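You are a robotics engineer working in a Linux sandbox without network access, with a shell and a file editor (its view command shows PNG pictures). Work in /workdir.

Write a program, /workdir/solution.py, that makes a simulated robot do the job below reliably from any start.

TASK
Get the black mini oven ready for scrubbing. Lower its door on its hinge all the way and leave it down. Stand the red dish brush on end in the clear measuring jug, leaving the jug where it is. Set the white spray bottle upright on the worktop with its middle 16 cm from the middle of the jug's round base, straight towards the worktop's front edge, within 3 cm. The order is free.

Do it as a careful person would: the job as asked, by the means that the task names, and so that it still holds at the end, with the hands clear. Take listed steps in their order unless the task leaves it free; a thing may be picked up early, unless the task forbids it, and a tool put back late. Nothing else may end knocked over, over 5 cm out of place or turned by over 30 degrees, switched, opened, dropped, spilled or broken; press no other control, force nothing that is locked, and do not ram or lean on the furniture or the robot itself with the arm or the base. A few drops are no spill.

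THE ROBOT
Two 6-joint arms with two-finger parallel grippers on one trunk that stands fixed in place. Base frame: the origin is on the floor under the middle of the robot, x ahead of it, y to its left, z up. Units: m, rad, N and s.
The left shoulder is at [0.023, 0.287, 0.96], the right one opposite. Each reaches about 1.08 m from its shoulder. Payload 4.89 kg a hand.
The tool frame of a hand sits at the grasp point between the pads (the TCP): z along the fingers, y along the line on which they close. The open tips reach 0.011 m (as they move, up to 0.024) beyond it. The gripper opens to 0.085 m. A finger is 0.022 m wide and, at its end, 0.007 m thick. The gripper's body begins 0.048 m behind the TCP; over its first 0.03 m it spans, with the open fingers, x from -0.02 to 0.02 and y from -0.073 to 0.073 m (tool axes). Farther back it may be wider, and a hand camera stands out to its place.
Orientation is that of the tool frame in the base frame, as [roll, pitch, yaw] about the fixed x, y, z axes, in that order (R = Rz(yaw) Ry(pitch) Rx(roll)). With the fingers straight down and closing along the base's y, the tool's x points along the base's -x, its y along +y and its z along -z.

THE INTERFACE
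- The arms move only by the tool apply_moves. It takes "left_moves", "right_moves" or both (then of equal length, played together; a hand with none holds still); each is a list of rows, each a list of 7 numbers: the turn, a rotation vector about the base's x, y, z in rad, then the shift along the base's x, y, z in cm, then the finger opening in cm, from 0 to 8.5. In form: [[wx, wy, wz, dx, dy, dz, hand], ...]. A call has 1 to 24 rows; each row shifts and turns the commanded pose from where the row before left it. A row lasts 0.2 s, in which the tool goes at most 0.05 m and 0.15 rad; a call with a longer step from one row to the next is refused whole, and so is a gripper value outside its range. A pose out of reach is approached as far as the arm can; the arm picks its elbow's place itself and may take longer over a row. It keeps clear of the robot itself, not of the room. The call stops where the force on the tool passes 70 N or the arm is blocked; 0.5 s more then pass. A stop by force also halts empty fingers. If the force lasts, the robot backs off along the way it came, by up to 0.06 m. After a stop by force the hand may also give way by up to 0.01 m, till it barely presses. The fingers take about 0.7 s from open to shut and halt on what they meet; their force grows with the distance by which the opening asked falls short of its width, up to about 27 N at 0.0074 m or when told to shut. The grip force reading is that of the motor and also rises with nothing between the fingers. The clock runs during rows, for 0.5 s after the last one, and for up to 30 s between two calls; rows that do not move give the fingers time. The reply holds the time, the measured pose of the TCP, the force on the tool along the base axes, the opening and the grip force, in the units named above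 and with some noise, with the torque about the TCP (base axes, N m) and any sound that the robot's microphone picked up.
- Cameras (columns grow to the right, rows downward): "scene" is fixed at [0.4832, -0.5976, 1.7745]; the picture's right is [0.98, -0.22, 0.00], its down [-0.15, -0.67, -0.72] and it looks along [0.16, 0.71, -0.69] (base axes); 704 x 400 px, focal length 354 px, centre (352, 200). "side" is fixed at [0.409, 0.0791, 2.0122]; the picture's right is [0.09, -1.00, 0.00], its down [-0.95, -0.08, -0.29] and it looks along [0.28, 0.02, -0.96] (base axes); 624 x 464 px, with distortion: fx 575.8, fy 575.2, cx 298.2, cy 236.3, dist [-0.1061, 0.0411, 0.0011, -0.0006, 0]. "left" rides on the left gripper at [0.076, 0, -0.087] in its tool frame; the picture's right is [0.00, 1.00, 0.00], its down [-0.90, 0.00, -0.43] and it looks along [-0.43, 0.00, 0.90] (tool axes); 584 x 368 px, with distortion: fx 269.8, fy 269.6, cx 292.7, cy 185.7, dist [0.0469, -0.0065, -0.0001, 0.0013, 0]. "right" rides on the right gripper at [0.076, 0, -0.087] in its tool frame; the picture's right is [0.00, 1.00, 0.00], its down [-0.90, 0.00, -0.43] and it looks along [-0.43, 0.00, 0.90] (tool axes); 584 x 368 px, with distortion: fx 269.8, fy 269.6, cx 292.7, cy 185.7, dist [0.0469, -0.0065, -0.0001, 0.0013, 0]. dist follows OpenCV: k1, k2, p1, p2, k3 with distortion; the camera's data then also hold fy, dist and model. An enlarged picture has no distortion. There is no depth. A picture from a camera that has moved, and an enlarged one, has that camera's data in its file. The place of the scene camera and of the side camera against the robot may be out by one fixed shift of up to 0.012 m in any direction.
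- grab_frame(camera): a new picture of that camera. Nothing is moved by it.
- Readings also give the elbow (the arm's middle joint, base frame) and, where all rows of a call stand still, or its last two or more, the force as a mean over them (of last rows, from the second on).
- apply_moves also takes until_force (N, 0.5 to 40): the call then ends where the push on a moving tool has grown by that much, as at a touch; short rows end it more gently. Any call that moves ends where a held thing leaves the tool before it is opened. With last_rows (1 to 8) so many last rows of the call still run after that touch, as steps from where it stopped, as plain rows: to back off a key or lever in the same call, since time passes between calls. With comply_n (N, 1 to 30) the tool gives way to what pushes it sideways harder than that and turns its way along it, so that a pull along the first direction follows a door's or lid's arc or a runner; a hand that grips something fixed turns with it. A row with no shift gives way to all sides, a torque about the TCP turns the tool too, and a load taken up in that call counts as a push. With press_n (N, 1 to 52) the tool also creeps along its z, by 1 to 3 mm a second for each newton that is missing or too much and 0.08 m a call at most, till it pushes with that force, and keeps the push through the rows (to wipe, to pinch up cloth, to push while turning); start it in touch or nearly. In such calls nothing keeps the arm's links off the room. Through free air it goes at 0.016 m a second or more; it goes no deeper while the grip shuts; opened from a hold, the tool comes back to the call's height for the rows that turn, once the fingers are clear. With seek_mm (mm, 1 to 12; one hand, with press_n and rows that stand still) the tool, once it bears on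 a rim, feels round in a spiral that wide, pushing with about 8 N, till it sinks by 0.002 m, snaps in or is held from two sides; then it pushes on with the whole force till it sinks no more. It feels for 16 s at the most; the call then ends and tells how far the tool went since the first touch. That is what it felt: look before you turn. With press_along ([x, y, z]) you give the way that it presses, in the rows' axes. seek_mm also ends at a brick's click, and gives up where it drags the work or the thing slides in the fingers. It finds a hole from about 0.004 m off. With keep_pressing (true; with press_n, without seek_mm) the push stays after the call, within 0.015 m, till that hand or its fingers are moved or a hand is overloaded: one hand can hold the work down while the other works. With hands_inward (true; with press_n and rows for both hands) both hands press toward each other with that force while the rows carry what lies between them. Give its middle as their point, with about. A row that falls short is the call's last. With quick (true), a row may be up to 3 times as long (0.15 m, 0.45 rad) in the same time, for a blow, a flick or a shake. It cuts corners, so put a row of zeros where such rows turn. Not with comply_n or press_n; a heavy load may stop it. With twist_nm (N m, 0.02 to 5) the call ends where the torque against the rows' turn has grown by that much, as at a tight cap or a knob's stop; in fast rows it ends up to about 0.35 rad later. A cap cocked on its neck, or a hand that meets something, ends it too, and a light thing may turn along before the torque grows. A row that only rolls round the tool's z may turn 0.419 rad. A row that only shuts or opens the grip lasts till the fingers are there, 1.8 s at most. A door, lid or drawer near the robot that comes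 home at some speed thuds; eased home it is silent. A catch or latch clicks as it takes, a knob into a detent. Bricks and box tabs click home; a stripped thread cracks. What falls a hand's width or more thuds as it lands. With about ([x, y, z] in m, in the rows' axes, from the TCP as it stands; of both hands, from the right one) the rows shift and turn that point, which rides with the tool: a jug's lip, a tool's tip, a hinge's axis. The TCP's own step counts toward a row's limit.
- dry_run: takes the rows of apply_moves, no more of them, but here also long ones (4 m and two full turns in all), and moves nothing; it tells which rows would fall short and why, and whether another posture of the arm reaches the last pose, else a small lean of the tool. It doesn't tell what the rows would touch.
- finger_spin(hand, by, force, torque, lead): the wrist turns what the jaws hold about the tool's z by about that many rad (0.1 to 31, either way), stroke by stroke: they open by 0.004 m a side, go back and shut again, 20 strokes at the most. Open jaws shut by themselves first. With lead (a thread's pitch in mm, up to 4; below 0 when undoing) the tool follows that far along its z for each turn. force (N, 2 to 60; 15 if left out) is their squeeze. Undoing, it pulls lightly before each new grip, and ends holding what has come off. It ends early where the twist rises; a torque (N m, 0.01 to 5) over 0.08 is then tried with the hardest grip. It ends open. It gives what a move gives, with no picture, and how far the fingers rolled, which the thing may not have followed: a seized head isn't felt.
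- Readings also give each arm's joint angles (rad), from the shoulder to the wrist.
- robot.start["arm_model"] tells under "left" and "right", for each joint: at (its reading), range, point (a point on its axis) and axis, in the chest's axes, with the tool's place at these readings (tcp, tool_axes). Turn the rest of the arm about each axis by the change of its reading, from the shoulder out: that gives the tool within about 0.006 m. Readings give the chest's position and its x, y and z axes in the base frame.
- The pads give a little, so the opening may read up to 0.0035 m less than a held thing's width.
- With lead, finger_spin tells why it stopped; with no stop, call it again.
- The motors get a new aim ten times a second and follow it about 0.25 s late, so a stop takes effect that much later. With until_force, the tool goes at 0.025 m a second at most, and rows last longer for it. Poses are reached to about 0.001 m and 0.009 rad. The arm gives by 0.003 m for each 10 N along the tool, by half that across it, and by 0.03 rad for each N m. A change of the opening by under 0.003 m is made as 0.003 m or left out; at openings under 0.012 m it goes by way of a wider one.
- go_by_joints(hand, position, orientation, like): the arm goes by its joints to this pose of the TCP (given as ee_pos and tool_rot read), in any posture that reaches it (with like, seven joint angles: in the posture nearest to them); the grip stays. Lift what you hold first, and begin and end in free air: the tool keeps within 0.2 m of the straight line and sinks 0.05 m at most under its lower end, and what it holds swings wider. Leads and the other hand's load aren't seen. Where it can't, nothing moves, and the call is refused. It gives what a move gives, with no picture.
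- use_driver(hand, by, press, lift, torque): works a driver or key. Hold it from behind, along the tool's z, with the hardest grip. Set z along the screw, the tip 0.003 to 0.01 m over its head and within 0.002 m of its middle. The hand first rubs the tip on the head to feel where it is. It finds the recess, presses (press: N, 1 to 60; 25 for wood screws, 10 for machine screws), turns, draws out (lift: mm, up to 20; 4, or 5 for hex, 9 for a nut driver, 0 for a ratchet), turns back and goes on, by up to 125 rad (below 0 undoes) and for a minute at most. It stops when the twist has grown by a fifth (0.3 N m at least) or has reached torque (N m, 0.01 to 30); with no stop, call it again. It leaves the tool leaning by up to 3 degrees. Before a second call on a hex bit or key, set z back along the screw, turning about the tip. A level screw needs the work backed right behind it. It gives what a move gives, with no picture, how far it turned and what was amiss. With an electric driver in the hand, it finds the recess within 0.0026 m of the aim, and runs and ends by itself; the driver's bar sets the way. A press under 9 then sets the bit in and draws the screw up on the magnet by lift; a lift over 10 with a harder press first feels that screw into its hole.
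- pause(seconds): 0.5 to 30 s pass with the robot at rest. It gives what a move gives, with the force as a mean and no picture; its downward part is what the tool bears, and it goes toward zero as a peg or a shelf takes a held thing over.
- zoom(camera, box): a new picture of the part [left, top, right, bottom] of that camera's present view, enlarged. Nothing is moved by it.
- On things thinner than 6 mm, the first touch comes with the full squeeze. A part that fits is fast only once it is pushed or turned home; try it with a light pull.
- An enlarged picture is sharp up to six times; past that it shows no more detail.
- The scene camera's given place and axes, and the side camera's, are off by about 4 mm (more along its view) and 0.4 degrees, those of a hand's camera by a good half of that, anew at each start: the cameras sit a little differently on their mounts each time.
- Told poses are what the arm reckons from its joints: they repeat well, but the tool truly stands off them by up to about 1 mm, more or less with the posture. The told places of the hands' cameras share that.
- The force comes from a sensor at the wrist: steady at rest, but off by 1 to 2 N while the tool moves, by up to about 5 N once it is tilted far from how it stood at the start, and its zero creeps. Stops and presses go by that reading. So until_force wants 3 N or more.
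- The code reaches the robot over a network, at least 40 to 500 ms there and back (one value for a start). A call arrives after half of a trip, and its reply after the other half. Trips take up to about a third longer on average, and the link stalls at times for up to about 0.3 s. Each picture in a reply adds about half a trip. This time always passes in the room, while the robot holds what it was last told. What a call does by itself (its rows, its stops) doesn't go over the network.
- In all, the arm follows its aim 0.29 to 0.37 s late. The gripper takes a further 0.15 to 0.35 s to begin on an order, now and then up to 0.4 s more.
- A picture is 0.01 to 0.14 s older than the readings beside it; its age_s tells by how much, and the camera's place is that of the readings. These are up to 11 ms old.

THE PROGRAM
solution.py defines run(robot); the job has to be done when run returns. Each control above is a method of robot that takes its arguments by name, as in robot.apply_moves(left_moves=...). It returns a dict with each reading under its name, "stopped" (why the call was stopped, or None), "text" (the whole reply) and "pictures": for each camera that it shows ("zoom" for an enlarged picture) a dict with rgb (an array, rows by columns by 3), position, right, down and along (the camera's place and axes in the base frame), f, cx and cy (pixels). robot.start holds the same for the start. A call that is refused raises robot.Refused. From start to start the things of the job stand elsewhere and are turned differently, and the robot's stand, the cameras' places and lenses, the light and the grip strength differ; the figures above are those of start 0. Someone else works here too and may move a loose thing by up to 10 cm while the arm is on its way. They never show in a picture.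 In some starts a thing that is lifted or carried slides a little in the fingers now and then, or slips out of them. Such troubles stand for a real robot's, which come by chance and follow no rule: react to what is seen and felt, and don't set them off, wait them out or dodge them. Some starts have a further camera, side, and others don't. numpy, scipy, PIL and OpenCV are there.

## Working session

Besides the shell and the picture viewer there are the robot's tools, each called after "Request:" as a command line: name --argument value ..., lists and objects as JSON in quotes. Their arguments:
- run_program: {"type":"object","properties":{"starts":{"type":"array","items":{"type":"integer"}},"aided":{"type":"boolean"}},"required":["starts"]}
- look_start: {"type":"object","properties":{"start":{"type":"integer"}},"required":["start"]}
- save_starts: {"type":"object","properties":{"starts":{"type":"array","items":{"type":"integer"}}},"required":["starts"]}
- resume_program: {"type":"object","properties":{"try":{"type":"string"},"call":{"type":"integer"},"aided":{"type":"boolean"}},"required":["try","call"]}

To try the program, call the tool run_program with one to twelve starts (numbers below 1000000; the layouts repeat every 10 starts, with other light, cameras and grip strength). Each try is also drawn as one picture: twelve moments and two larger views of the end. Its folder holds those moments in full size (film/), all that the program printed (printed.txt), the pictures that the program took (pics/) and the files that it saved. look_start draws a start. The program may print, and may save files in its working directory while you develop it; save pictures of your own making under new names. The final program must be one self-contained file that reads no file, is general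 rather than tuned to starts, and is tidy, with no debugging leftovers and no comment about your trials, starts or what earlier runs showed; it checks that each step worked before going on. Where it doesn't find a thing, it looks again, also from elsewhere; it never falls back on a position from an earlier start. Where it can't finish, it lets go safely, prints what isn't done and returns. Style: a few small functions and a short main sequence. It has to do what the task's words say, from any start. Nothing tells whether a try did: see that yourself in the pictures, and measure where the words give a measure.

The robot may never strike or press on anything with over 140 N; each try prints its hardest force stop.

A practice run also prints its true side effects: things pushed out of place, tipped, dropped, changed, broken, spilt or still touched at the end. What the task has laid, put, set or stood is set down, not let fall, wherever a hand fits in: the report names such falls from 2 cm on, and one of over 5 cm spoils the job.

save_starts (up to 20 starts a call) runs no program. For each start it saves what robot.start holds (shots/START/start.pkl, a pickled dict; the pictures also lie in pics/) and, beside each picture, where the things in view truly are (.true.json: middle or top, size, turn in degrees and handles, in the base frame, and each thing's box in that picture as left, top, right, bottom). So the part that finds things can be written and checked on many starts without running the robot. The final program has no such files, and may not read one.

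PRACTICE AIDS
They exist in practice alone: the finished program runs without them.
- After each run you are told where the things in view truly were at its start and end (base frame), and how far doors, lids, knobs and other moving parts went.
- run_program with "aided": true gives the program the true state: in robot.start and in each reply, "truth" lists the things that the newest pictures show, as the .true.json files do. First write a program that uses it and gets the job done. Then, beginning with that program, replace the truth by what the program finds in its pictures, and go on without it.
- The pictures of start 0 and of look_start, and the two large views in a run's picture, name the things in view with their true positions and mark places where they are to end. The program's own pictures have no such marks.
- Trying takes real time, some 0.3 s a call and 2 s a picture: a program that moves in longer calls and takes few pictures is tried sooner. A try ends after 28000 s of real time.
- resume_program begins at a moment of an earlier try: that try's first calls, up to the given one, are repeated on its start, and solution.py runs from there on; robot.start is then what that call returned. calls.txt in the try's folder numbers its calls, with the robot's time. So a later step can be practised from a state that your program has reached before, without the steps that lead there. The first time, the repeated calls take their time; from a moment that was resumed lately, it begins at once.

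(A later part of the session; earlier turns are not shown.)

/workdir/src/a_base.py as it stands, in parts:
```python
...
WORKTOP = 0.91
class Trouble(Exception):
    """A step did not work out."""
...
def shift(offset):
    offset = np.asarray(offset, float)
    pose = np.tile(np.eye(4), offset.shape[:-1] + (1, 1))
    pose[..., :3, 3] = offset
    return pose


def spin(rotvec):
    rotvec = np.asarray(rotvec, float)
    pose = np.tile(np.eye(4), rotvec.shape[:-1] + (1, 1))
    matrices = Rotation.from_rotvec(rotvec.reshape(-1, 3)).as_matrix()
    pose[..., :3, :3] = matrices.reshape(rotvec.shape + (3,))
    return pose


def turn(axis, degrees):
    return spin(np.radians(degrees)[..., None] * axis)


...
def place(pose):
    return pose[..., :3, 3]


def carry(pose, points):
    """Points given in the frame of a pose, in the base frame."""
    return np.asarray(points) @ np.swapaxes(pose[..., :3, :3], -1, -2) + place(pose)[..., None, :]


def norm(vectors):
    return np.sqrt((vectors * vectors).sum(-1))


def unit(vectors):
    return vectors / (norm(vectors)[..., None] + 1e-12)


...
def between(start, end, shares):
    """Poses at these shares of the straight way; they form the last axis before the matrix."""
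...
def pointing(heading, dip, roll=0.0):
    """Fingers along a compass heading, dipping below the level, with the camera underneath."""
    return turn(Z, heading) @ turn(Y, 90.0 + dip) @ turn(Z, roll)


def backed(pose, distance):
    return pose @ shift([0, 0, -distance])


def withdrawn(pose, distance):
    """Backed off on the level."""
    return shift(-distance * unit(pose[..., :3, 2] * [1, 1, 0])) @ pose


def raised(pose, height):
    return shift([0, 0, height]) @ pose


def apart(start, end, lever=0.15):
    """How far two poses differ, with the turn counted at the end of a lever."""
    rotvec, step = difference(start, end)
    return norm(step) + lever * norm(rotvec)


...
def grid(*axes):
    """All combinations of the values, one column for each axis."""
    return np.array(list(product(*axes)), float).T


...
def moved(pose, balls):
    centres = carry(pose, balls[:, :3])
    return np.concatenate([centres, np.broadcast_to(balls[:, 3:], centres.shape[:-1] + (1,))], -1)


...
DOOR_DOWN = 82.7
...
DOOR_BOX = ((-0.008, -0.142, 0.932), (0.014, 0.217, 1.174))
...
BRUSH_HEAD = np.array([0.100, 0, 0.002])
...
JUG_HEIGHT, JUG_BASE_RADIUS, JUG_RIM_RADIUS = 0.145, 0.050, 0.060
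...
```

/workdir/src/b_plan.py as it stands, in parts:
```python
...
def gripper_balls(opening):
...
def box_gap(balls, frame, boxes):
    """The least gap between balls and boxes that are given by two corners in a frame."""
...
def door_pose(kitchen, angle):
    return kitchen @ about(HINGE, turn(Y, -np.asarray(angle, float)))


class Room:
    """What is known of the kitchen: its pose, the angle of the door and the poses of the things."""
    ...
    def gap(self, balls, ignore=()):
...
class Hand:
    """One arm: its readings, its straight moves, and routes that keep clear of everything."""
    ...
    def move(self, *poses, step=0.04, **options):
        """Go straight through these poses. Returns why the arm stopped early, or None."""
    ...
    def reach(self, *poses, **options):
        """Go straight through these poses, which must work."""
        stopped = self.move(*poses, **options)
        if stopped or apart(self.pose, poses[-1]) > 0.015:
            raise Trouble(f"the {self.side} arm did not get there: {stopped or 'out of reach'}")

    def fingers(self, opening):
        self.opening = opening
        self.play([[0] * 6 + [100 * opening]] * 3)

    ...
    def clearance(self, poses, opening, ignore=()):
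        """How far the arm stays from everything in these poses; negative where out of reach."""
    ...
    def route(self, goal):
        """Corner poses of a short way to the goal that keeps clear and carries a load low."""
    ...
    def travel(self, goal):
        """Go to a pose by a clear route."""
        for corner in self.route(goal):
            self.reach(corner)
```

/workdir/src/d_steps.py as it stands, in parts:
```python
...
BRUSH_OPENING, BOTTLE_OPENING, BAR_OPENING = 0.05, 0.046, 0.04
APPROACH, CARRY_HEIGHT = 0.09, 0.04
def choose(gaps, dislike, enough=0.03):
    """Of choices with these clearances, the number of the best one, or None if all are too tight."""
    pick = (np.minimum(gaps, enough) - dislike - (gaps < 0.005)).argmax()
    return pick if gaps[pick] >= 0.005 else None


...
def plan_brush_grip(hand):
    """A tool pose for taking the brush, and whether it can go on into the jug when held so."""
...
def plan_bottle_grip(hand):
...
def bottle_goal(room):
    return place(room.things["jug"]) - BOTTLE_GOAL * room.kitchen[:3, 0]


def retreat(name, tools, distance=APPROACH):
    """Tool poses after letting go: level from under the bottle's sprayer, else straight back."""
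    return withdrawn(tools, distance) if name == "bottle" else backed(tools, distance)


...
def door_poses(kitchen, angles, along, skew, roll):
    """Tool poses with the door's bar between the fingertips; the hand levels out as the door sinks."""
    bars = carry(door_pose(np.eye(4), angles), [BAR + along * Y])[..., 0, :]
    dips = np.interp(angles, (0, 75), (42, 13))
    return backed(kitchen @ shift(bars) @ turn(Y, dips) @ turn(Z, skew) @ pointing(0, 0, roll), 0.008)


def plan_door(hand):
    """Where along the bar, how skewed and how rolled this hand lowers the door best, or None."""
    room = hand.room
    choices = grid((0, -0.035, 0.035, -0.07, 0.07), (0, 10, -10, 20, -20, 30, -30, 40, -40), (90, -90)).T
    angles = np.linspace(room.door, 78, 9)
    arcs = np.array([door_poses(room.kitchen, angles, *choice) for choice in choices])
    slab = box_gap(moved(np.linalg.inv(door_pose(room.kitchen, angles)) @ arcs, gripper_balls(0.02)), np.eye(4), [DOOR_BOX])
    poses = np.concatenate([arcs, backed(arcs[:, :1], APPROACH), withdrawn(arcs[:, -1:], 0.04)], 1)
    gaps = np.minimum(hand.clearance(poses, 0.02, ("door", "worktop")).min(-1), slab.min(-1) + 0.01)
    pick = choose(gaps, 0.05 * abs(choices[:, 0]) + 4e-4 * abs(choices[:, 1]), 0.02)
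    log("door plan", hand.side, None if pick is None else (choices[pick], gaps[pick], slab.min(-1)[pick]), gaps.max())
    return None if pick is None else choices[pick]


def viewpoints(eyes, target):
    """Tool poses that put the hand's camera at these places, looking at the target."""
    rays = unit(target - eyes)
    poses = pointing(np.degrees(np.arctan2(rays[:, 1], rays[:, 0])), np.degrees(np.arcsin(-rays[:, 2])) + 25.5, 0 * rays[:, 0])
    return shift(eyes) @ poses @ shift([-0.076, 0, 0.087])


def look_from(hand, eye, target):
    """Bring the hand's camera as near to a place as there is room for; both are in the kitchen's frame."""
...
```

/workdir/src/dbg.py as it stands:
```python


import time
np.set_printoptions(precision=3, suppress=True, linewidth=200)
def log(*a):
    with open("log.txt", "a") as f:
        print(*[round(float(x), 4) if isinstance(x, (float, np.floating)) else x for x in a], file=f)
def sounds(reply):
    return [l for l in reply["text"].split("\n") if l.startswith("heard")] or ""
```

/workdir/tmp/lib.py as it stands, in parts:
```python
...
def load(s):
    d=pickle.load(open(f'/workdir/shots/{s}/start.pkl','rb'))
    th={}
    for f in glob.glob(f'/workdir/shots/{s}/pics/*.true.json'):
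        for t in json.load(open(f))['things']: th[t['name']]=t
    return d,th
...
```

```bash
cd /workdir && python3 - <<'EOF'
d=open('src/d_steps.py').read()
old=d[d.index('def plan_door'):d.index('def viewpoints')]
new='''def plan_door(hands):
    """The hand that lowers the door best, and where along the bar, how skewed and how rolled."""
    room = hands[0].room
    choices = grid((0, -0.035, 0.035, -0.07, 0.07), range(-40, 41, 10), (90, -90)).T
    angles = np.linspace(room.door, 78, 9)
    arcs = np.array([door_poses(room.kitchen, angles, *choice) for choice in choices])
    in_door = moved(np.linalg.inv(door_pose(room.kitchen, angles)) @ arcs, gripper_balls(0.02))
    poses = np.concatenate([arcs, backed(arcs[:, :1], APPROACH), withdrawn(arcs[:, -1:], 0.04)], 1)
    gaps = np.array([hand.clearance(poses, 0.02, ("door", "worktop")).min(-1) for hand in hands])
    gaps = np.minimum(gaps, box_gap(in_door, np.eye(4), [DOOR_BOX]).min(-1) + 0.02).ravel()
    pick = choose(gaps, np.tile(0.05 * abs(choices[:, 0]) + 4e-4 * abs(choices[:, 1]), len(hands)), 0.02)
    if pick is None:
        raise Trouble("there is no room to lower the door")
    log("door plan", hands[pick // len(choices)].side, choices[pick % len(choices)], gaps[pick])
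    return hands[pick // len(choices)], choices[pick % len(choices)]


'''
open('src/d_steps.py','w').write(d.replace(old,new))
EOF
cat > src/e_job.py <<'EOF'


# ---------------------------------------------------------------- handling things

WATCH_POST = (-0.27, 0.10, 1.36), (0.0, -0.45, 1.05)
OVEN_POST = (-0.33, 0.04, 1.36), (0.0, 0.04, 1.08)
SIDE_POST = (-0.36, 0.50, 1.33), (-0.05, 0.04, 1.03)
SEARCH_POSTS = [((-0.29, -0.34, 1.37), (0.03, -0.38, 0.97)), ((-0.29, -0.64, 1.37), (0.03, -0.48, 0.97)),
                ((-0.16, -0.45, 1.33), (0.18, -0.45, 0.95)), ((-0.33, -0.2, 1.37), (-0.1, -0.1, 0.91))]


def take(hand, name, tool, opening, widths):
    """Close in on a thing, looking again on the way, then grip and lift it."""
    room = hand.room
    grip = np.linalg.inv(tool) @ room.things[name]
    hand.opening = opening
    hand.travel(backed(tool, APPROACH))
    start = hand.pose
    try:
        for distance in (0.04, 0):
            if name not in observe(hand) or apart(tool @ grip, room.things[name], 0.08) > 0.025:
                raise Trouble(f"the {name} is no longer where it was")
            tool = room.things[name] @ np.linalg.inv(grip)
            hand.reach(backed(tool, distance), step=0.012, until_force=6)
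        hand.fingers(0)
        if not widths[0] < hand.gap < widths[1]:
            raise Trouble(f"the fingers missed the {name}")
    except Trouble:
        hand.fingers(opening)
        hand.move(start, step=0.012, until_force=6)
        raise
    hand.held, hand.grip = name, np.linalg.inv(hand.pose) @ room.things.pop(name)
    hand.reach(raised(hand.pose, CARRY_HEIGHT), step=0.01)


def check_load(hand):
    """Look at the held thing and the room; returns whether either has shifted."""
    before = hand.grip, dict(hand.room.things)
    if hand.gap < 0.006:
        raise Trouble(f"the {hand.held} slipped out")
    observe(hand)
    changes = [apart(pose, hand.room.things[name], 0) for name, pose in before[1].items()]
    return max(apart(before[0], hand.grip, 0.05), *changes) > 0.01


def bring(hand, plan):
    """Carry the held thing to the first pose of a plan, planning anew when something shifts."""
    check_load(hand)
    for _ in range(8):
        way = plan(hand)
        if apart(hand.pose, way[0]) < 0.012:
            return way
        corners = [hand.pose, *hand.route(way[0])]
        for start, end in zip(corners, corners[1:]):
            if walk(hand, start, end):
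                break
    raise Trouble(f"the {hand.held} does not stay put in the fingers")


def walk(hand, start, end):
    """Carry along a straight stretch in short legs; returns whether something shifted on the way."""
    legs = int(apart(start, end) / 0.16) + 1
    for pose in between(start, end, np.arange(1, legs + 1) / legs):
        hand.reach(pose, step=0.025)
        if check_load(hand):
            return True
    return False


def lower(hand, tool):
    """Go down until the held thing is borne, which should be at about this pose of the tool."""
    hand.reach(raised(tool, 0.025), step=0.02, until_force=4)
    touched = hand.move(raised(tool, -0.02), step=0.004, until_force=4)
    log("floor", place(hand.pose) - place(tool))
    if not touched or hand.gap < 0.006 or apart(hand.pose, tool) > 0.02:
        raise Trouble(f"the {hand.held} did not come to rest where it should")


def release(hand, opening):
    """Open the fingers and draw them away without dragging the thing along."""
    name = hand.held
    hand.room.things[name], hand.held = hand.pose @ hand.grip, None
    hand.fingers(opening)
    hand.reach(retreat(name, hand.pose, 0.07), step=0.01, until_force=4)


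def set_down(hand, plan):
    lower(hand, bring(hand, plan)[1])
    release(hand, 0.06)


def stand_brush(hand):
    tool, fit_for_jug = plan_brush_grip(hand)
    take(hand, "brush", tool, BRUSH_OPENING, (0.012, 0.03))
    if not fit_for_jug:
        return set_down(hand, plan_free_place)
    _, floor, leaning = bring(hand, plan_insertion)
    hand.reach(raised(floor, 0.04), step=0.015)
    lower(hand, floor)
    hand.reach(raised(leaning, hand.pose[2, 3] - floor[2, 3] + 0.001), step=0.008)
    release(hand, 0.04)


def place_bottle(hand):
    take(hand, "bottle", plan_bottle_grip(hand), BOTTLE_OPENING, (0.024, 0.04))
    set_down(hand, plan_bottle_place)


def lower_door(right):
    """Swing the door down by its bar, held loosely between the fingertips, until it is borne."""
    room, left = right.room, right.other
    look_from(left, *SIDE_POST)
    hand, choice = plan_door([left, right])
    hand.opening = BAR_OPENING
    hand.travel(backed(door_poses(room.kitchen, room.door, *choice), APPROACH))
    observe_door(hand)
    arc = door_poses(room.kitchen, np.r_[np.arange(room.door, 72, 3), 72:84], *choice)
    try:
        hand.reach(arc[0], step=0.01, until_force=6)
        hand.fingers(0)
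        if not 0.007 < hand.gap < 0.02:
            raise Trouble("the fingers missed the door's bar")
    except Trouble:
        hand.fingers(BAR_OPENING)
        hand.move(backed(hand.pose, 0.05), step=0.01)
        raise
    hand.fingers(0.018)
    hand.reach(*arc[1:-11], step=0.015)
    hand.move(*arc[-11:], step=0.005, until_force=4)
    room.door = DOOR_DOWN
    hand.move(shift(-0.03 * room.kitchen[:3, 0]) @ hand.pose, step=0.002)
    hand.move(withdrawn(hand.pose, 0.015), step=0.01)
    look_from(hand, *(SIDE_POST if hand is left else SEARCH_POSTS[0]))


def let_go(hand):
    """After a trouble: put down what is still in the hand, or note that it is gone."""
    if hand.held and hand.gap > 0.006:
        set_down(hand, plan_free_place)
    hand.held = None


# ---------------------------------------------------------------- the job

def brush_done(room):
    head = carry(room.things["brush"], [BRUSH_HEAD])[0] - place(room.things["jug"])
    return norm(head[:2]) < JUG_BASE_RADIUS and head[2] < 0.06 and room.things["brush"][2, 0] < -0.7


def bottle_done(room):
    return norm(place(room.things["bottle"]) - bottle_goal(room)) < 0.018 and room.things["bottle"][2, 2] > 0.99


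def remaining(room, seen):
    """The steps that are not seen to be done."""
    steps = [("the brush does not stand in the jug", stand_brush, {"brush", "jug"} <= seen and brush_done(room)),
             ("the bottle does not stand in its place", place_bottle, {"bottle", "jug"} <= seen and bottle_done(room)),
             ("the oven door is not down", lower_door, room.door > 78)]
    return [(words, step) for words, step, done in steps if not done]


def run(robot):
    room = Room()
    right, left = Hand(robot, "right", room), Hand(robot, "left", room)
    right.other, left.other = left, right
    find_kitchen(left, right)
    for _ in range(7):
        try:
            todo = remaining(room, survey(right))
            log("TODO", [words for words, _ in todo])
            if not todo:
                return
            todo[0][1](right)
        except Trouble as trouble:
            log("TROUBLE", trouble)
            print("trouble:", trouble)
            let_go(right)
    print("not done:", todo)
EOF
cat > src/stub.py <<'EOF'


TRUTH = {}
def grab(hand, tag):
    import pickle
    r = hand.robot.grab_frame(camera=hand.side); now = {t["name"]: t for t in r.get("truth", [])}
    TRUTH.update(now)
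    if "pictures" in r and hasattr(hand.robot, "__class__") and hand.robot.__class__.__name__ != "Fake":
        c = dict(r["pictures"][hand.side]); c["png"] = cv2.imencode(".png", c.pop("rgb"))[1]
        grab.n = getattr(grab, "n", 0) + 1
        state = {h.side: dict(pose=h.pose, gap=h.gap, held=h.held, grip=h.grip) for h in (hand, hand.other)}
        pickle.dump(dict(cam=c, side=hand.side, tag=tag, truth=dict(TRUTH), fresh=list(now), hands=state, things=dict(hand.room.things), door=hand.room.door), open(f"d{grab.n:03d}_{hand.side}_{tag}.pkl", "wb"))

def adopt(hand):
    room, T = hand.room, TRUTH
    b = T["jug"]; room.things["jug"] = shift([*b["top"][:2], WORKTOP]) @ turn(Z, b["yaw"])
    b = T["dish brush"]
    if hand.held != "brush":
        if b["centre"][2] < 0.96: room.things["brush"] = shift(b["centre"]) @ turn(Z, b["yaw"])
        else:
            v = unit((np.array(b["centre"]) - place(room.things["jug"])) * [1, 1, 0]); old = room.things["brush"]
            want = -(v * 0.5 + Z * 0.866); p = spin(np.cross(old[:3, 0], want)) @ old; p[:3, 3] = b["centre"]; room.things["brush"] = p
    b = T["spray bottle"]
    if hand.held != "bottle":
        if b["tilt"] > 5: raise RuntimeError("bottle down")
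        room.things["bottle"] = shift([*b["centre"][:2], WORKTOP]) @ turn(Z, b["yaw"] + 180) @ shift([-0.003, 0, 0])
    elif hand.robot.__class__.__name__ != "Fake":
        best = None
        for s in (1, -1):
            p = turn(hand.pose[:3, 1], s * float(b["tilt"])) @ turn(Z, b["yaw"] + 180); p[:3, 3] = b["centre"]; p = p @ shift([-0.003, 0, -0.135])
            e = norm(carry(p, [[0, 0, 0.21]])[0] - carry(hand.pose, [[0, 0, 0.007]])[0])
            if best is None or e < best[0]: best = e, p
        hand.grip = np.linalg.inv(hand.pose) @ best[1]
    room.door = T["mini oven door"]["now"]
    log("  truth", [(n[:9], T[n].get("centre", T[n].get("top")), T[n].get("yaw"), T[n].get("tilt")) for n in ("dish brush", "jug", "spray bottle")], room.door)
    return {"jug", "brush", "bottle"}

def observe(hand):
    tag = "held" + hand.held if hand.held else "near"
    grab(hand.other, tag); grab(hand, tag)
    return adopt(hand)

def observe_door(hand):
    grab(hand, "bar")

def find_kitchen(left, right):
    TRUTH.update({t["name"]: t for t in left.robot.start["truth"]})
    left.reach(shift([0.36, 0.36, 1.30]) @ pointing(0, 62)); right.reach(shift([0.36, -0.12, 1.30]) @ pointing(0, 62))
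    grab(left, "first"); grab(right, "first")
    left.room.kitchen = shift([*TRUTH["mini oven door"]["pivot"][:2], 0])
    adopt(right)
    look_from(right, *SEARCH_POSTS[0])
    look_from(left, *OVEN_POST); grab(left, "oven")

def survey(right):
    left = right.other
    look_from(right, *SEARCH_POSTS[0]); grab(right, "survey0")
    if right.room.door > 50: grab(left, "side")
    look_from(left, *WATCH_POST); grab(left, "watch")
    look_from(right, *SEARCH_POSTS[1]); grab(right, "survey1")
    return adopt(right)
EOF
cat > build.sh <<'EOF'
#!/bin/sh
cd /workdir/src
case $1 in
 stub) cat a_base.py b_plan.py d_steps.py e_job.py dbg.py stub.py > ../solution.py;;
esac
EOF
chmod +x build.sh; ./build.sh stub
cat > tmp/fake.py <<'EOF'
import sys,pickle,numpy as np,copy
sys.path.insert(0,'/workdir/tmp'); sys.path.insert(0,'/workdir')
from lib import load
from scipy.spatial.transform import Rotation as Rot
class Fake:
    """kinematic stand-in"""
    class Refused(Exception): pass
    def __init__(s,n):
        s.start,s.th=load(n); s.start['truth']=list(s.th.values()); s.s=dict(s.start); s.s['text']=''; s.s['stopped']=None; s.hands=[]
    def apply_moves(s,left_moves=None,right_moves=None,**kw):
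        s.s['stopped']=None
        for side,rows in (('left',left_moves),('right',right_moves)):
            for r in rows or []:
                assert len(rows)<=24 and np.linalg.norm(r[:3])<=0.15 and np.linalg.norm(r[3:6])<=5
                s.s[side+'_ee_pos']=np.add(s.s[side+'_ee_pos'],np.array(r[3:6])/100)
                s.s[side+'_tool_rot']=(Rot.from_rotvec(r[:3])*Rot.from_euler('xyz',s.s[side+'_tool_rot'])).as_euler('xyz')
                z=s.s[side+'_ee_pos']
                s.s[side+'_finger_gap']=max(r[6]/100, 0.024 if z[2]<1 or abs(s.s[side+'_finger_gap']-0.024)<1e-6 else 0.012 if z[2]>1.13 and s.s[side+'_finger_gap']<0.041 and abs(s.s[side+'_finger_gap']-0.03)>1e-6 else 0.03) if r[6]<1 else r[6]/100
            if rows and kw.get('until_force')==4 and abs(rows[0][5]+0.39)<0.03:
                s.s['stopped']='touch'; s.s[side+'_ee_pos']=s.s[side+'_ee_pos']+[0,0,0.02]
        return dict(s.s)
    def grab_frame(s,**k): return dict(s.s)
    zoom=dry_run=pause=grab_frame
EOF
cat > tmp/t1.py <<'EOF'
from fake import *
import solution as S, time, traceback
quiet='-q' in sys.argv
out=[]
def lg(*a):
    if a[0] in ('move','fingers','snap','floor','','look','  truth','TODO','insertion'): return
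    if a[0]=='route': a=a[:6]
    out.append(' '.join(str(round(float(x),3) if isinstance(x,(float,np.floating)) else x) for x in a))
S.log=lg; S.print=lambda *a:None
def scenario(r,rng):
    """random layout like the seen ones"""
    T=r.th; px=rng.choice([.627,.677,.727,.777,.827]); py=rng.choice([.22,.27,.32,.37]); K=np.array([px,py,0]); T['mini oven door']['pivot']=[px,py,.932]
    room=S.Room(); room.kitchen=S.shift(K)
    while True:
        j=K+[rng.uniform(.02,.2),rng.uniform(-.56,-.38),.91]; b=K+[rng.uniform(.08,.22),rng.uniform(-.5,-.28),.91]; c=K+[rng.uniform(-.16,.05),rng.uniform(-.52,-.12),.93]; yaw=rng.uniform(-180,180)
        room.things={'jug':S.shift(j)@S.turn(S.Z,-90)}
        bp=S.shift(b)@S.turn(S.Z,90)
        if room.gap(S.moved(bp,S.BOTTLE),('worktop',))<0.012: continue
        room.things['bottle']=bp
        if room.gap(S.moved(S.shift(c)@S.turn(S.Z,yaw),S.BRUSH),('worktop',))<0.008: continue
        break
    T['jug']['top']=list(j); T['spray bottle']['centre']=list(b); T['dish brush']['centre']=list(c); T['dish brush']['yaw']=yaw
    out.append(f'K {px} {py} jug {np.round(j-K,3)[:2]} bottle {np.round(b-K,3)[:2]} brush {np.round(c-K,3)[:2]} {yaw:.0f}')
first=True
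def adopt(hand):
    if not hand.room.things: a0(hand)
    return {'jug','brush','bottle'}
a0=S.adopt; S.adopt=adopt
for n in [int(a) for a in sys.argv[1:] if a[0]!='-']:
    out.clear(); t=time.time(); r=Fake(n%20); S.TRUTH.clear()
    if n>=20: scenario(r,np.random.default_rng(n))
    try: S.run(r)
    except S.Trouble as e: out.append('TROUBLE FATAL '+str(e))
    bad=any('TROUBLE' in o for o in out)
    print('==',n,round(time.time()-t,1),'BAD' if bad else 'ok')
    if bad or not quiet: print('\n'.join('   '+o for o in out[:22] if not(quiet and o.startswith('route') and float(o.split()[3])>0.009)))
EOF
cd tmp && python3 t1.py 0 4 6 8
```

```text
== 0 12.4 ok
   brush grip right -0.083 15.0 0.0 0.0 0.047 0.025
   route right gap 0.028 cost 1.771
   bottle grip [90. 25.  0.] 0.021 0.008
   route right gap 0.017 cost 0.816
   set down [ 0.597 -0.135  0.91 ] 90.0 0.04
   route right gap 0.025 cost 1.826
   set down [ 0.597 -0.135  0.91 ] 90.0 0.04
   route right gap 0.04 cost 0.59
   door plan right [-0.035 10.    90.   ] 0.013
   route right gap 0.012 cost 1.114
== 4 13.4 ok
   brush grip right 0.03 0.0 0.0 0.0 0.038 0.0
   set down [0.587 0.12  0.929] 120.0 0.059
   route right gap 0.012 cost 0.257
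   set down [0.587 0.12  0.929] 120.0 0.059
   brush grip right -0.083 15.0 0.0 0.0 0.038 0.025
   route right gap 0.029 cost 1.843
   bottle grip [ 55.  20. 180.] 0.033 0.009
   route right gap 0.049 cost 0.871
   set down [ 0.729 -0.156  0.91 ] 90.0 0.04
   route right gap 0.018 cost 0.576
   set down [ 0.729 -0.156  0.91 ] 90.0 0.04
   route right gap 0.036 cost 0.706
   door plan right [-0.07 10.   90.  ] 0.012
   route right gap 0.012 cost 1.04
== 6 8.7 ok
   brush grip right -0.083 0.0 12.0 0.0 0.036 0.024
   route right gap 0.029 cost 1.622
   bottle grip [50. 20.  0.] 0.026 0.003
   set down [ 0.773 -0.128  0.91 ] 90.0 0.04
   route right gap 0.018 cost 0.574
   set down [ 0.773 -0.128  0.91 ] 90.0 0.04
   route right gap 0.036 cost 0.548
   door plan left [-0.07 20.   90.  ] 0.013
   route left gap 0.012 cost 1.24
== 8 8.8 ok
   brush grip right -0.083 15.0 0.0 0.0 0.047 0.025
   route right gap 0.029 cost 1.965
   bottle grip [40. 25.  0.] 0.016 0.017
   set down [ 0.545 -0.184  0.91 ] 90.0 0.04
   route right gap 0.012 cost 0.841
   set down [ 0.545 -0.184  0.91 ] 90.0 0.04
   route right gap 0.038 cost 0.489
   door plan right [ -0.07  20.   -90.  ] 0.011
   route right gap 0.012 cost 1.223
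```

Request:
run_program --starts '[20,21,22,23,24,25,26,27,28,29]' --aided true

```text
start 20: the program ran to its end; ended at 187 s after 115 calls; force stops 0; side effects: none; picture: runs/008_start20/film.png
truly, at the start (base frame, m): mini oven door middle [0.727, 0.309, 1.053], turned to -0.0 degrees (shut 0.0, open 88.0); dish brush middle [0.591, -0.17, 0.93], turned 103.0 degrees; jug top [0.757, -0.135, 0.914], turned -90.0 degrees; spray bottle middle [0.859, -0.048, 1.045], turned -90.0 degrees
truly, at the end (base frame, m): mini oven door middle [0.607, 0.309, 0.948], turned to 82.7 degrees (shut 0.0, open 88.0); dish brush middle [0.743, -0.171, 1.025], turned 87.0 degrees; jug top [0.755, -0.139, 0.914], turned -89.0 degrees; spray bottle middle [0.595, -0.143, 1.045], turned -90.0 degrees; spray bottle trigger middle [0.595, -0.107, 1.135], turned to -0.0 degrees (shut 0.0, open 20.0); mini oven temperature dial middle [0.713, 0.088, 1.102], turned to 0.0 degrees (shut 0.0, open 270.0); mini oven timer dial middle [0.713, 0.088, 1.004], turned to 0.0 degrees (shut 0.0, open 270.0); measuring jug middle [0.756, -0.153, 0.982], turned -89.0 degrees
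truly, parts that move: mini oven door turns from 0 (shut) to 88 (open) degrees: -0 at the start, -0 to 82.7 on the way, 82.7 at the end; mini oven temperature dial turns from 0 (shut) to 270 (open) degrees: 0 at the start, 0 to 0 on the way, 0 at the end; spray bottle trigger turns from 0 (shut) to 20 (open) degrees: -0 at the start, -0 to -0 on the way, -0 at the end; mini oven timer dial turns from 0 (shut) to 270 (open) degrees: 0 at the start, 0 to 0 on the way, 0 at the end; second right red kitchen unit drawer slides from 0 (shut) to 475 (open) mm: 0 at the start, 0 to 0 on the way, 0 at the end

start 21: the program ran to its end; ended at 192 s after 114 calls; force stops 0; side effects: none; picture: runs/008_start21/film.png
truly, at the start (base frame, m): mini oven door middle [0.777, 0.309, 1.053], turned to -0.0 degrees (shut 0.0, open 88.0); dish brush middle [0.613, -0.163, 0.93], turned 121.0 degrees; jug top [0.8, -0.198, 0.914], turned -90.0 degrees; spray bottle middle [0.886, -0.047, 1.045], turned -90.0 degrees
truly, at the end (base frame, m): mini oven door middle [0.657, 0.309, 0.948], turned to 82.7 degrees (shut 0.0, open 88.0); dish brush middle [0.803, -0.228, 1.021], turned 98.0 degrees; jug top [0.8, -0.198, 0.914], turned -90.0 degrees; spray bottle middle [0.64, -0.194, 1.045], turned -90.0 degrees; right red kitchen unit worktop top [0.858, 0.272, 0.91], turned -90.0 degrees; spray bottle trigger middle [0.64, -0.157, 1.135], turned to -0.0 degrees (shut 0.0, open 20.0); mini oven temperature dial middle [0.763, 0.088, 1.102], turned to 0.0 degrees (shut 0.0, open 270.0); measuring jug middle [0.8, -0.212, 0.982], turned -90.0 degrees; mini oven timer dial middle [0.763, 0.088, 1.004], turned to 0.0 degrees (shut 0.0, open 270.0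)
truly, parts that move: mini oven door turns from 0 (shut) to 88 (open) degrees: -0 at the start, -0 to 82.7 on the way, 82.7 at the end; mini oven temperature dial turns from 0 (shut) to 270 (open) degrees: 0 at the start, 0 to 0 on the way, 0 at the end; spray bottle trigger turns from 0 (shut) to 20 (open) degrees: -0 at the start, -0 to -0 on the way, -0 at the end; mini oven timer dial turns from 0 (shut) to 270 (open) degrees: 0 at the start, 0 to 0 on the way, 0 at the end; second right red kitchen unit drawer slides from 0 (shut) to 475 (open) mm: 0 at the start, 0 to 0 on the way, 0 at the end; right red kitchen unit cupboard door turns from 0 (shut) to 94 (open) degrees: 0 at the start, 0 to 0 on the way, 0 at the end

start 22: the program ran to its end; ended at 171 s after 117 calls; force stops 0; side effects: none; picture: runs/008_start22/film.png
truly, at the start (base frame, m): mini oven door middle [0.777, 0.309, 1.053], turned to -0.0 degrees (shut 0.0, open 88.0); dish brush middle [0.63, -0.013, 0.93], turned 36.0 degrees; jug top [0.884, -0.217, 0.914], turned -90.0 degrees; spray bottle middle [0.945, -0.037, 1.045], turned -90.0 degrees
truly, at the end (base frame, m): mini oven door middle [0.657, 0.309, 0.948], turned to 82.7 degrees (shut 0.0, open 88.0); dish brush middle [0.874, -0.245, 1.021], turned 81.0 degrees; jug top [0.884, -0.217, 0.914], turned -90.0 degrees; spray bottle middle [0.724, -0.214, 1.045], turned -90.0 degrees; spray bottle trigger middle [0.724, -0.178, 1.135], turned to -0.0 degrees (shut 0.0, open 20.0); mini oven temperature dial middle [0.763, 0.088, 1.102], turned to 0.0 degrees (shut 0.0, open 270.0); mini oven timer dial middle [0.763, 0.088, 1.004], turned to 0.0 degrees (shut 0.0, open 270.0)
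truly, parts that move: mini oven door turns from 0 (shut) to 88 (open) degrees: -0 at the start, -0 to 82.7 on the way, 82.7 at the end; mini oven temperature dial turns from 0 (shut) to 270 (open) degrees: 0 at the start, 0 to 0 on the way, 0 at the end; mini oven timer dial turns from 0 (shut) to 270 (open) degrees: 0 at the start, 0 to 0 on the way, 0 at the end; spray bottle trigger turns from 0 (shut) to 20 (open) degrees: -0 at the start, -0 to -0 on the way, -0 at the end; right red kitchen unit cupboard door turns from 0 (shut) to 94 (open) degrees: 0 at the start, 0 to 0 on the way, 0 at the end

start 23: the program ran to its end; ended at 165 s after 111 calls; force stops 0; side effects: none; picture: runs/008_start23/film.png
truly, at the start (base frame, m): mini oven door middle [0.827, 0.309, 1.053], turned to -0.0 degrees (shut 0.0, open 88.0); dish brush middle [0.851, -0.103, 0.93], turned 140.0 degrees; jug top [0.93, -0.328, 0.914], turned -90.0 degrees; spray bottle middle [1.024, -0.141, 1.045], turned -90.0 degrees
truly, at the end (base frame, m): mini oven door middle [0.707, 0.309, 0.948], turned to 82.7 degrees (shut 0.0, open 88.0); dish brush middle [0.916, -0.356, 1.021], turned 55.0 degrees; jug top [0.93, -0.328, 0.914], turned -89.0 degrees; spray bottle middle [0.763, -0.338, 1.045], turned -87.0 degrees; right red kitchen unit worktop top [0.908, 0.272, 0.91], turned -90.0 degrees; spray bottle trigger middle [0.761, -0.301, 1.135], turned to -0.0 degrees (shut 0.0, open 20.0); mini oven temperature dial middle [0.813, 0.088, 1.102], turned to 0.0 degrees (shut 0.0, open 270.0); mini oven timer dial middle [0.813, 0.088, 1.004], turned to 0.0 degrees (shut 0.0, open 270.0); measuring jug middle [0.93, -0.343, 0.982], turned -89.0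 degrees
truly, parts that move: mini oven door turns from 0 (shut) to 88 (open) degrees: -0 at the start, -0 to 82.7 on the way, 82.7 at the end; mini oven temperature dial turns from 0 (shut) to 270 (open) degrees: 0 at the start, 0 to 0 on the way, 0 at the end; mini oven timer dial turns from 0 (shut) to 270 (open) degrees: 0 at the start, 0 to 0 on the way, 0 at the end; spray bottle trigger turns from 0 (shut) to 20 (open) degrees: -0 at the start, -0 to -0 on the way, -0 at the end; top right red kitchen unit drawer slides from 0 (shut) to 475 (open) mm: 0 at the start, 0 to 0 on the way, 0 at the end; second right red kitchen unit drawer slides from 0 (shut) to 475 (open) mm: 0 at the start, 0 to 0 on the way, 0 at the end

start 24: the program crashed; ended at 191 s after 171 calls; force stops 0; side effects: spray cleaner is still touched; oven door was not taken as far as it goes; picture: runs/008_start24/film.png
truly, at the start (base frame, m): mini oven door middle [0.727, 0.359, 1.053], turned to -0.0 degrees (shut 0.0, open 88.0); dish brush middle [0.625, 0.151, 0.93], turned 147.0 degrees; jug top [0.889, -0.156, 0.914], turned -90.0 degrees; spray bottle middle [0.919, 0.036, 1.045], turned -90.0 degrees
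truly, at the end (base frame, m): mini oven door middle [0.727, 0.359, 1.053], turned to -0.0 degrees (shut 0.0, open 88.0); dish brush middle [0.873, -0.183, 1.021], turned 68.0 degrees; jug top [0.889, -0.156, 0.914], turned -90.0 degrees; spray bottle middle [0.587, 0.123, 1.086], turned -90.0 degrees; spray bottle trigger middle [0.588, 0.17, 1.171], turned to -0.0 degrees (shut 0.0, open 20.0); mini oven temperature dial middle [0.713, 0.139, 1.102], turned to 0.0 degrees (shut 0.0, open 270.0); mini oven timer dial middle [0.713, 0.139, 1.004], turned to 0.0 degrees (shut 0.0, open 270.0)
truly, parts that move: mini oven door turns from 0 (shut) to 88 (open) degrees: -0 at the start, -0 to -0 on the way, -0 at the end; mini oven temperature dial turns from 0 (shut) to 270 (open) degrees: 0 at the start, 0 to 0 on the way, 0 at the end; mini oven timer dial turns from 0 (shut) to 270 (open) degrees: 0 at the start, 0 to 0 on the way, 0 at the end; spray bottle trigger turns from 0 (shut) to 20 (open) degrees: -0 at the start, -0 to -0 on the way, -0 at the end; right red kitchen unit cupboard door turns from 0 (shut) to 94 (open) degrees: 0 at the start, 0 to 0 on the way, 0 at the end
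trouble: the bottle does not stay put in the fingers
Traceback (most recent call last):
  File "solution.py", line 755, in run
    todo[0][1](right)
    ~~~~~~~~~~^^^^^^^
  File "solution.py", line 688, in place_bottle
    set_down(hand, plan_bottle_place)
    ~~~~~~~~^^^^^^^^^^^^^^^^^^^^^^^^^
  File "solution.py", line 670, in set_down
    lower(hand, bring(hand, plan)[1])
                ~~~~~^^^^^^^^^^^^
  File "solution.py", line 639, in bring
    raise Trouble(f"the {hand.held} does not stay put in the fingers")
<run_path>.Trouble: the bottle does not stay put in the fingers

During handling of the above exception, another exception occurred:

Traceback (most recent call last):
  File "solution.py", line 759, in run
    let_go(right)
    ~~~~~~^^^^^^^
  File "solution.py", line 721, in let_go
    set_down(hand, plan_free_place)
    ~~~~~~~~^^^^^^^^^^^^^^^^^^^^^^^
  File "solution.py", line 670, in set_down
    lower(hand, bring(hand, plan)[1])
                ~~~~~^^^^^^^^^^^^
  File "solution.py", line 639, in bring
    raise Trouble(f"the {hand.held} does not stay put in the fingers")
<run_path>.Trouble: the bottle does not stay put in the fingers

start 25: the program ran to its end; ended at 206 s after 145 calls; force stops 0; side effects: none; picture: runs/008_start25/film.png
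truly, at the start (base frame, m): mini oven door middle [0.727, 0.359, 1.053], turned to -0.0 degrees (shut 0.0, open 88.0); dish brush middle [0.681, -0.042, 0.93], turned -167.0 degrees; jug top [0.808, -0.187, 0.914], turned -90.0 degrees; spray bottle middle [0.925, -0.158, 1.045], turned -90.0 degrees
truly, at the end (base frame, m): mini oven door middle [0.607, 0.359, 0.948], turned to 82.7 degrees (shut 0.0, open 88.0); dish brush middle [0.797, -0.221, 1.026], turned 83.0 degrees; jug top [0.808, -0.187, 0.914], turned -90.0 degrees; spray bottle middle [0.65, -0.184, 1.045], turned -100.0 degrees; spray bottle trigger middle [0.656, -0.148, 1.135], turned to -0.0 degrees (shut 0.0, open 20.0); mini oven temperature dial middle [0.713, 0.138, 1.102], turned to 0.0 degrees (shut 0.0, open 270.0); mini oven timer dial middle [0.713, 0.138, 1.004], turned to 0.0 degrees (shut 0.0, open 270.0); measuring jug middle [0.808, -0.202, 0.982], turned -90.0 degrees
truly, parts that move: mini oven door turns from 0 (shut) to 88 (open) degrees: -0 at the start, -0 to 82.7 on the way, 82.7 at the end; mini oven temperature dial turns from 0 (shut) to 270 (open) degrees: 0 at the start, 0 to 0 on the way, 0 at the end; mini oven timer dial turns from 0 (shut) to 270 (open) degrees: 0 at the start, 0 to 0 on the way, 0 at the end; spray bottle trigger turns from 0 (shut) to 20 (open) degrees: -0 at the start, -0 to -0 on the way, -0 at the end; right red kitchen unit cupboard door turns from 0 (shut) to 94 (open) degrees: 0 at the start, 0 to 0 on the way, 0 at the end
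trouble: the right arm did not get there: stopped in row 4 (right hand): the held thing left the tool; the commanded pose is now the measured one

start 26: the program crashed; ended at 224 s after 162 calls; force stops 0; side effects: spray cleaner tipped; jug was pushed out of place; oven door was not taken as far as it goes; picture: runs/008_start26/film.png
truly, at the start (base frame, m): mini oven door middle [0.777, 0.409, 1.053], turned to -0.0 degrees (shut 0.0, open 88.0); dish brush middle [0.756, -0.118, 0.93], turned -126.0 degrees; jug top [0.933, -0.128, 0.914], turned -90.0 degrees; spray bottle middle [0.976, 0.086, 1.045], turned -90.0 degrees
truly, at the end (base frame, m): mini oven door middle [0.777, 0.409, 1.053], turned to -0.0 degrees (shut 0.0, open 88.0); dish brush middle [0.832, -0.354, 1.022], turned 178.0 degrees; jug top [0.804, -0.363, 0.914], turned 57.0 degrees; spray bottle middle [1.043, 0.006, 1.01], turned -73.0 degrees; mini oven temperature dial middle [0.763, 0.189, 1.102], turned to 0.0 degrees (shut 0.0, open 270.0); measuring jug middle [0.812, -0.35, 0.982], turned 57.0 degrees; mini oven timer dial middle [0.763, 0.189, 1.004], turned to 0.0 degrees (shut 0.0, open 270.0)
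truly, parts that move: mini oven door turns from 0 (shut) to 88 (open) degrees: -0 at the start, -0 to -0 on the way, -0 at the end; mini oven temperature dial turns from 0 (shut) to 270 (open) degrees: 0 at the start, 0 to 0 on the way, 0 at the end; mini oven timer dial turns from 0 (shut) to 270 (open) degrees: 0 at the start, 0 to 0 on the way, 0 at the end; spray bottle trigger turns from 0 (shut) to 20 (open) degrees: -0 at the start, -0 to -0 on the way, -0 at the end; second right red kitchen unit drawer slides from 0 (shut) to 475 (open) mm: 0 at the start, 0 to 0 on the way, 0 at the end; right red kitchen unit cupboard door turns from 0 (shut) to 94 (open) degrees: 0 at the start, 0 to 0 on the way, 0 at the end
trouble: the right arm did not get there: stopped in row 5 (right hand): the held thing left the tool; the commanded pose is now the measured one
trouble: the right arm did not get there: stopped in row 4 (right hand): the held thing left the tool; the commanded pose is now the measured one
Traceback (most recent call last):
  File "solution.py", line 751, in run
    todo = remaining(room, survey(right))
                           ~~~~~~^^^^^^^
  File "solution.py", line 830, in survey
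    return adopt(right)
  File "solution.py", line 794, in adopt
    if b["tilt"] > 5: raise RuntimeError("bottle down")
                      ^^^^^^^^^^^^^^^^^^^^^^^^^^^^^^^^^
RuntimeError: bottle down

start 27: the program ran to its end; ended at 336 s after 184 calls; force stops 0; side effects: none; picture: runs/008_start27/film.png
truly, at the start (base frame, m): mini oven door middle [0.777, 0.359, 1.053], turned to -0.0 degrees (shut 0.0, open 88.0); dish brush middle [0.722, -0.176, 0.93], turned -117.0 degrees; jug top [0.934, -0.178, 0.914], turned -90.0 degrees; spray bottle middle [0.97, 0.018, 1.045], turned -90.0 degrees
truly, at the end (base frame, m): mini oven door middle [0.657, 0.359, 0.948], turned to 82.7 degrees (shut 0.0, open 88.0); dish brush middle [0.96, -0.162, 1.023], turned -170.0 degrees; jug top [0.935, -0.178, 0.914], turned -90.0 degrees; spray bottle middle [0.776, -0.174, 1.045], turned -92.0 degrees; spray bottle trigger middle [0.777, -0.138, 1.135], turned to -0.0 degrees (shut 0.0, open 20.0); mini oven temperature dial middle [0.763, 0.138, 1.102], turned to 0.0 degrees (shut 0.0, open 270.0); mini oven timer dial middle [0.763, 0.138, 1.004], turned to 0.0 degrees (shut 0.0, open 270.0)
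truly, parts that move: mini oven door turns from 0 (shut) to 88 (open) degrees: -0 at the start, -0 to 82.7 on the way, 82.7 at the end; mini oven temperature dial turns from 0 (shut) to 270 (open) degrees: 0 at the start, 0 to 0 on the way, 0 at the end; mini oven timer dial turns from 0 (shut) to 270 (open) degrees: 0 at the start, 0 to 0 on the way, 0 at the end; spray bottle trigger turns from 0 (shut) to 20 (open) degrees: -0 at the start, -0 to -0 on the way, -0 at the end; second right red kitchen unit drawer slides from 0 (shut) to 475 (open) mm: 0 at the start, 0 to 0 on the way, 0 at the end; right red kitchen unit cupboard door turns from 0 (shut) to 94 (open) degrees: 0 at the start, 0 to 0 on the way, 0 at the end
trouble: the right arm did not get there: stopped in row 4 (right hand): the held thing left the tool; the commanded pose is now the measured one

start 28: the program ran to its end; ended at 164 s after 117 calls; force stops 0; side effects: none; picture: runs/008_start28/film.png
truly, at the start (base frame, m): mini oven door middle [0.627, 0.359, 1.053], turned to -0.0 degrees (shut 0.0, open 88.0); dish brush middle [0.53, -0.107, 0.93], turned 61.0 degrees; jug top [0.705, -0.184, 0.914], turned -90.0 degrees; spray bottle middle [0.814, 0.041, 1.045], turned -90.0 degrees; mini oven temperature dial middle [0.613, 0.138, 1.102], turned to 0.0 degrees (shut 0.0, open 270.0); mini oven timer dial middle [0.613, 0.138, 1.004], turned to 0.0 degrees (shut 0.0, open 270.0)
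truly, at the end (base frame, m): mini oven door middle [0.507, 0.359, 0.948], turned to 82.7 degrees (shut 0.0, open 88.0); dish brush middle [0.695, -0.212, 1.022], turned 83.0 degrees; jug top [0.705, -0.184, 0.914], turned -90.0 degrees; spray bottle middle [0.545, -0.185, 1.045], turned -89.0 degrees; spray bottle trigger middle [0.545, -0.148, 1.135], turned to -0.0 degrees (shut 0.0, open 20.0); mini oven temperature dial middle [0.613, 0.138, 1.102], turned to 0.0 degrees (shut 0.0, open 270.0); mini oven timer dial middle [0.613, 0.138, 1.004], turned to 0.0 degrees (shut 0.0, open 270.0); measuring jug middle [0.705, -0.198, 0.982], turned -90.0 degrees
truly, parts that move: mini oven door turns from 0 (shut) to 88 (open) degrees: -0 at the start, -0 to 82.7 on the way, 82.7 at the end; mini oven temperature dial turns from 0 (shut) to 270 (open) degrees: 0 at the start, 0 to 0 on the way, 0 at the end; mini oven timer dial turns from 0 (shut) to 270 (open) degrees: 0 at the start, 0 to 0 on the way, 0 at the end; spray bottle trigger turns from 0 (shut) to 20 (open) degrees: -0 at the start, -0 to -0 on the way, -0 at the end; second right red kitchen unit drawer slides from 0 (shut) to 475 (open) mm: 0 at the start, 0 to 0 on the way, 0 at the end

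start 29: the program ran to its end; ended at 160 s after 117 calls; force stops 0; side effects: none; picture: runs/008_start29/film.png
truly, at the start (base frame, m): mini oven door middle [0.827, 0.259, 1.053], turned to -0.0 degrees (shut 0.0, open 88.0); dish brush middle [0.729, -0.039, 0.93], turned 65.0 degrees; jug top [0.968, -0.313, 0.914], turned -90.0 degrees; spray bottle middle [1.027, -0.123, 1.045], turned -90.0 degrees
truly, at the end (base frame, m): mini oven door middle [0.707, 0.259, 0.948], turned to 82.7 degrees (shut 0.0, open 88.0); dish brush middle [0.958, -0.34, 1.022], turned 86.0 degrees; jug top [0.968, -0.313, 0.914], turned -90.0 degrees; spray bottle middle [0.806, -0.31, 1.045], turned -90.0 degrees; spray bottle trigger middle [0.806, -0.273, 1.135], turned to -0.0 degrees (shut 0.0, open 20.0); mini oven temperature dial middle [0.813, 0.038, 1.102], turned to 0.0 degrees (shut 0.0, open 270.0); mini oven timer dial middle [0.813, 0.038, 1.004], turned to 0.0 degrees (shut 0.0, open 270.0)
truly, parts that move: mini oven door turns from 0 (shut) to 88 (open) degrees: -0 at the start, -0 to 82.7 on the way, 82.7 at the end; mini oven temperature dial turns from 0 (shut) to 270 (open) degrees: 0 at the start, 0 to 0 on the way, 0 at the end; mini oven timer dial turns from 0 (shut) to 270 (open) degrees: 0 at the start, 0 to 0 on the way, 0 at the end; spray bottle trigger turns from 0 (shut) to 20 (open) degrees: -0 at the start, -0 to -0 on the way, -0 at the end
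```

```bash
cd /workdir && grep -n -E "TROUBLE|grip|set down|left the|heard|floor" runs/008_start26/log.txt | cut -c1-200; echo; awk '/bottle grip/{f=1} f' runs/008_start26/log.txt | grep -v "^look" | sed "s/'dish brus', //; s/'spray bot', //" | cut -c1-210 | head -60
```

```text
16:brush grip right -0.083 0.0 12.0 0.0 0.0365 0.0241
43:floor [ 0.    -0.     0.001]
44:move right [ 0.924 -0.191  1.112] gap 0.0176 F [4.2 3.9 2.4] stopped in row 5 (right hand): the held thing left the tool; the commanded pose is now the measured one 
45:TROUBLE the right arm did not get there: stopped in row 5 (right hand): the held thing left the tool; the commanded pose is now the measured one
47:set down [0.637 0.17  0.929] -60.0 0.0633
51:set down [0.637 0.17  0.929] -60.0 0.0633
55:set down [0.637 0.17  0.929] -60.0 0.0633
59:set down [0.637 0.17  0.929] -60.0 0.0633
63:set down [0.637 0.17  0.929] -60.0 0.0633
77:set down [0.637 0.17  0.929] -60.0 0.0633
80:floor [-0.001  0.    -0.005]
92:brush grip right -0.083 15.0 12.0 0.0 0.0354 0.025
125:floor [-0.    -0.     0.003]
138:bottle grip [45. 25.  0.] 0.0375 0.0103
147:set down [ 0.644 -0.363  0.91 ] 59.0 0.04
151:move right [ 0.901 -0.054  1.143] gap 0.0 F [3.1 0.9 3.3] stopped in row 4 (right hand): the held thing left the tool; the commanded pose is now the measured one 
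152:TROUBLE the right arm did not get there: stopped in row 4 (right hand): the held thing left the tool; the commanded pose is now the measured one

bottle grip [45. 25.  0.] 0.0375 0.0103
move right [0.914 0.021 1.147] gap 0.0464 F [2.5 0.8 3.1] None 
  truth [([0.832, -0.354, 1.022], 178.0, 115), ('jug', [0.804, -0.363, 0.914], 57.0, None), ([0.976, 0.086, 1.045], -90.0, 0)] -0.0
move right [0.946 0.053 1.124] gap 0.0464 F [2.7 0.5 3. ] None 
  truth [([0.832, -0.354, 1.022], 178.0, 115), ('jug', [0.804, -0.363, 0.914], 57.0, None), ([0.976, 0.086, 1.045], -90.0, 0)] -0.0
move right [0.972 0.079 1.109] gap 0.0464 F [2.6 0.5 3.2] None 
move right [0.972 0.079 1.108] gap 0.0304 F [2.6 1.2 3.4] None 
move right [0.972 0.079 1.148] gap 0.0304 F [ 3.3  1.  -5.3] None 
  truth [([0.832, -0.354, 1.022], 178.0, 115), ('jug', [0.804, -0.363, 0.914], 57.0, None), ([0.977, 0.086, 1.085], -91.0, 0)] -0.0
set down [ 0.644 -0.363  0.91 ] 59.0 0.04
route right gap 0.017 cost 0.9984 [ 0.972  0.079  1.148  0.896 -0.063  1.143  0.734 -0.201  1.142  0.638 -0.364  1.148]
move right [0.934 0.008 1.145] gap 0.0304 F [ 3.3  1.2 -5.1] None 
  truth [([0.832, -0.354, 1.022], 178.0, 115), ('jug', [0.804, -0.363, 0.914], 57.0, None), ([0.938, 0.014, 1.083], -91.0, 0)] -0.0
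move right [ 0.901 -0.054  1.143] gap 0.0 F [3.1 0.9 3.3] stopped in row 4 (right hand): the held thing left the tool; the commanded pose is now the measured one 
TROUBLE the right arm did not get there: stopped in row 4 (right hand): the held thing left the tool; the commanded pose is now the measured one
move right [0.581 0.018 1.303] gap 0.0 F [0.3 0.1 0.5] None 
move right [0.58  0.017 1.303] gap 0.0851 F [0.  0.3 0.1] None 
move left [0.557 0.368 1.338] gap 0.0851 F [1.4 1.3 0.4] None 
move right [ 0.574 -0.226  1.308] gap 0.0851 F [0.4 0.6 1.3] None 
```

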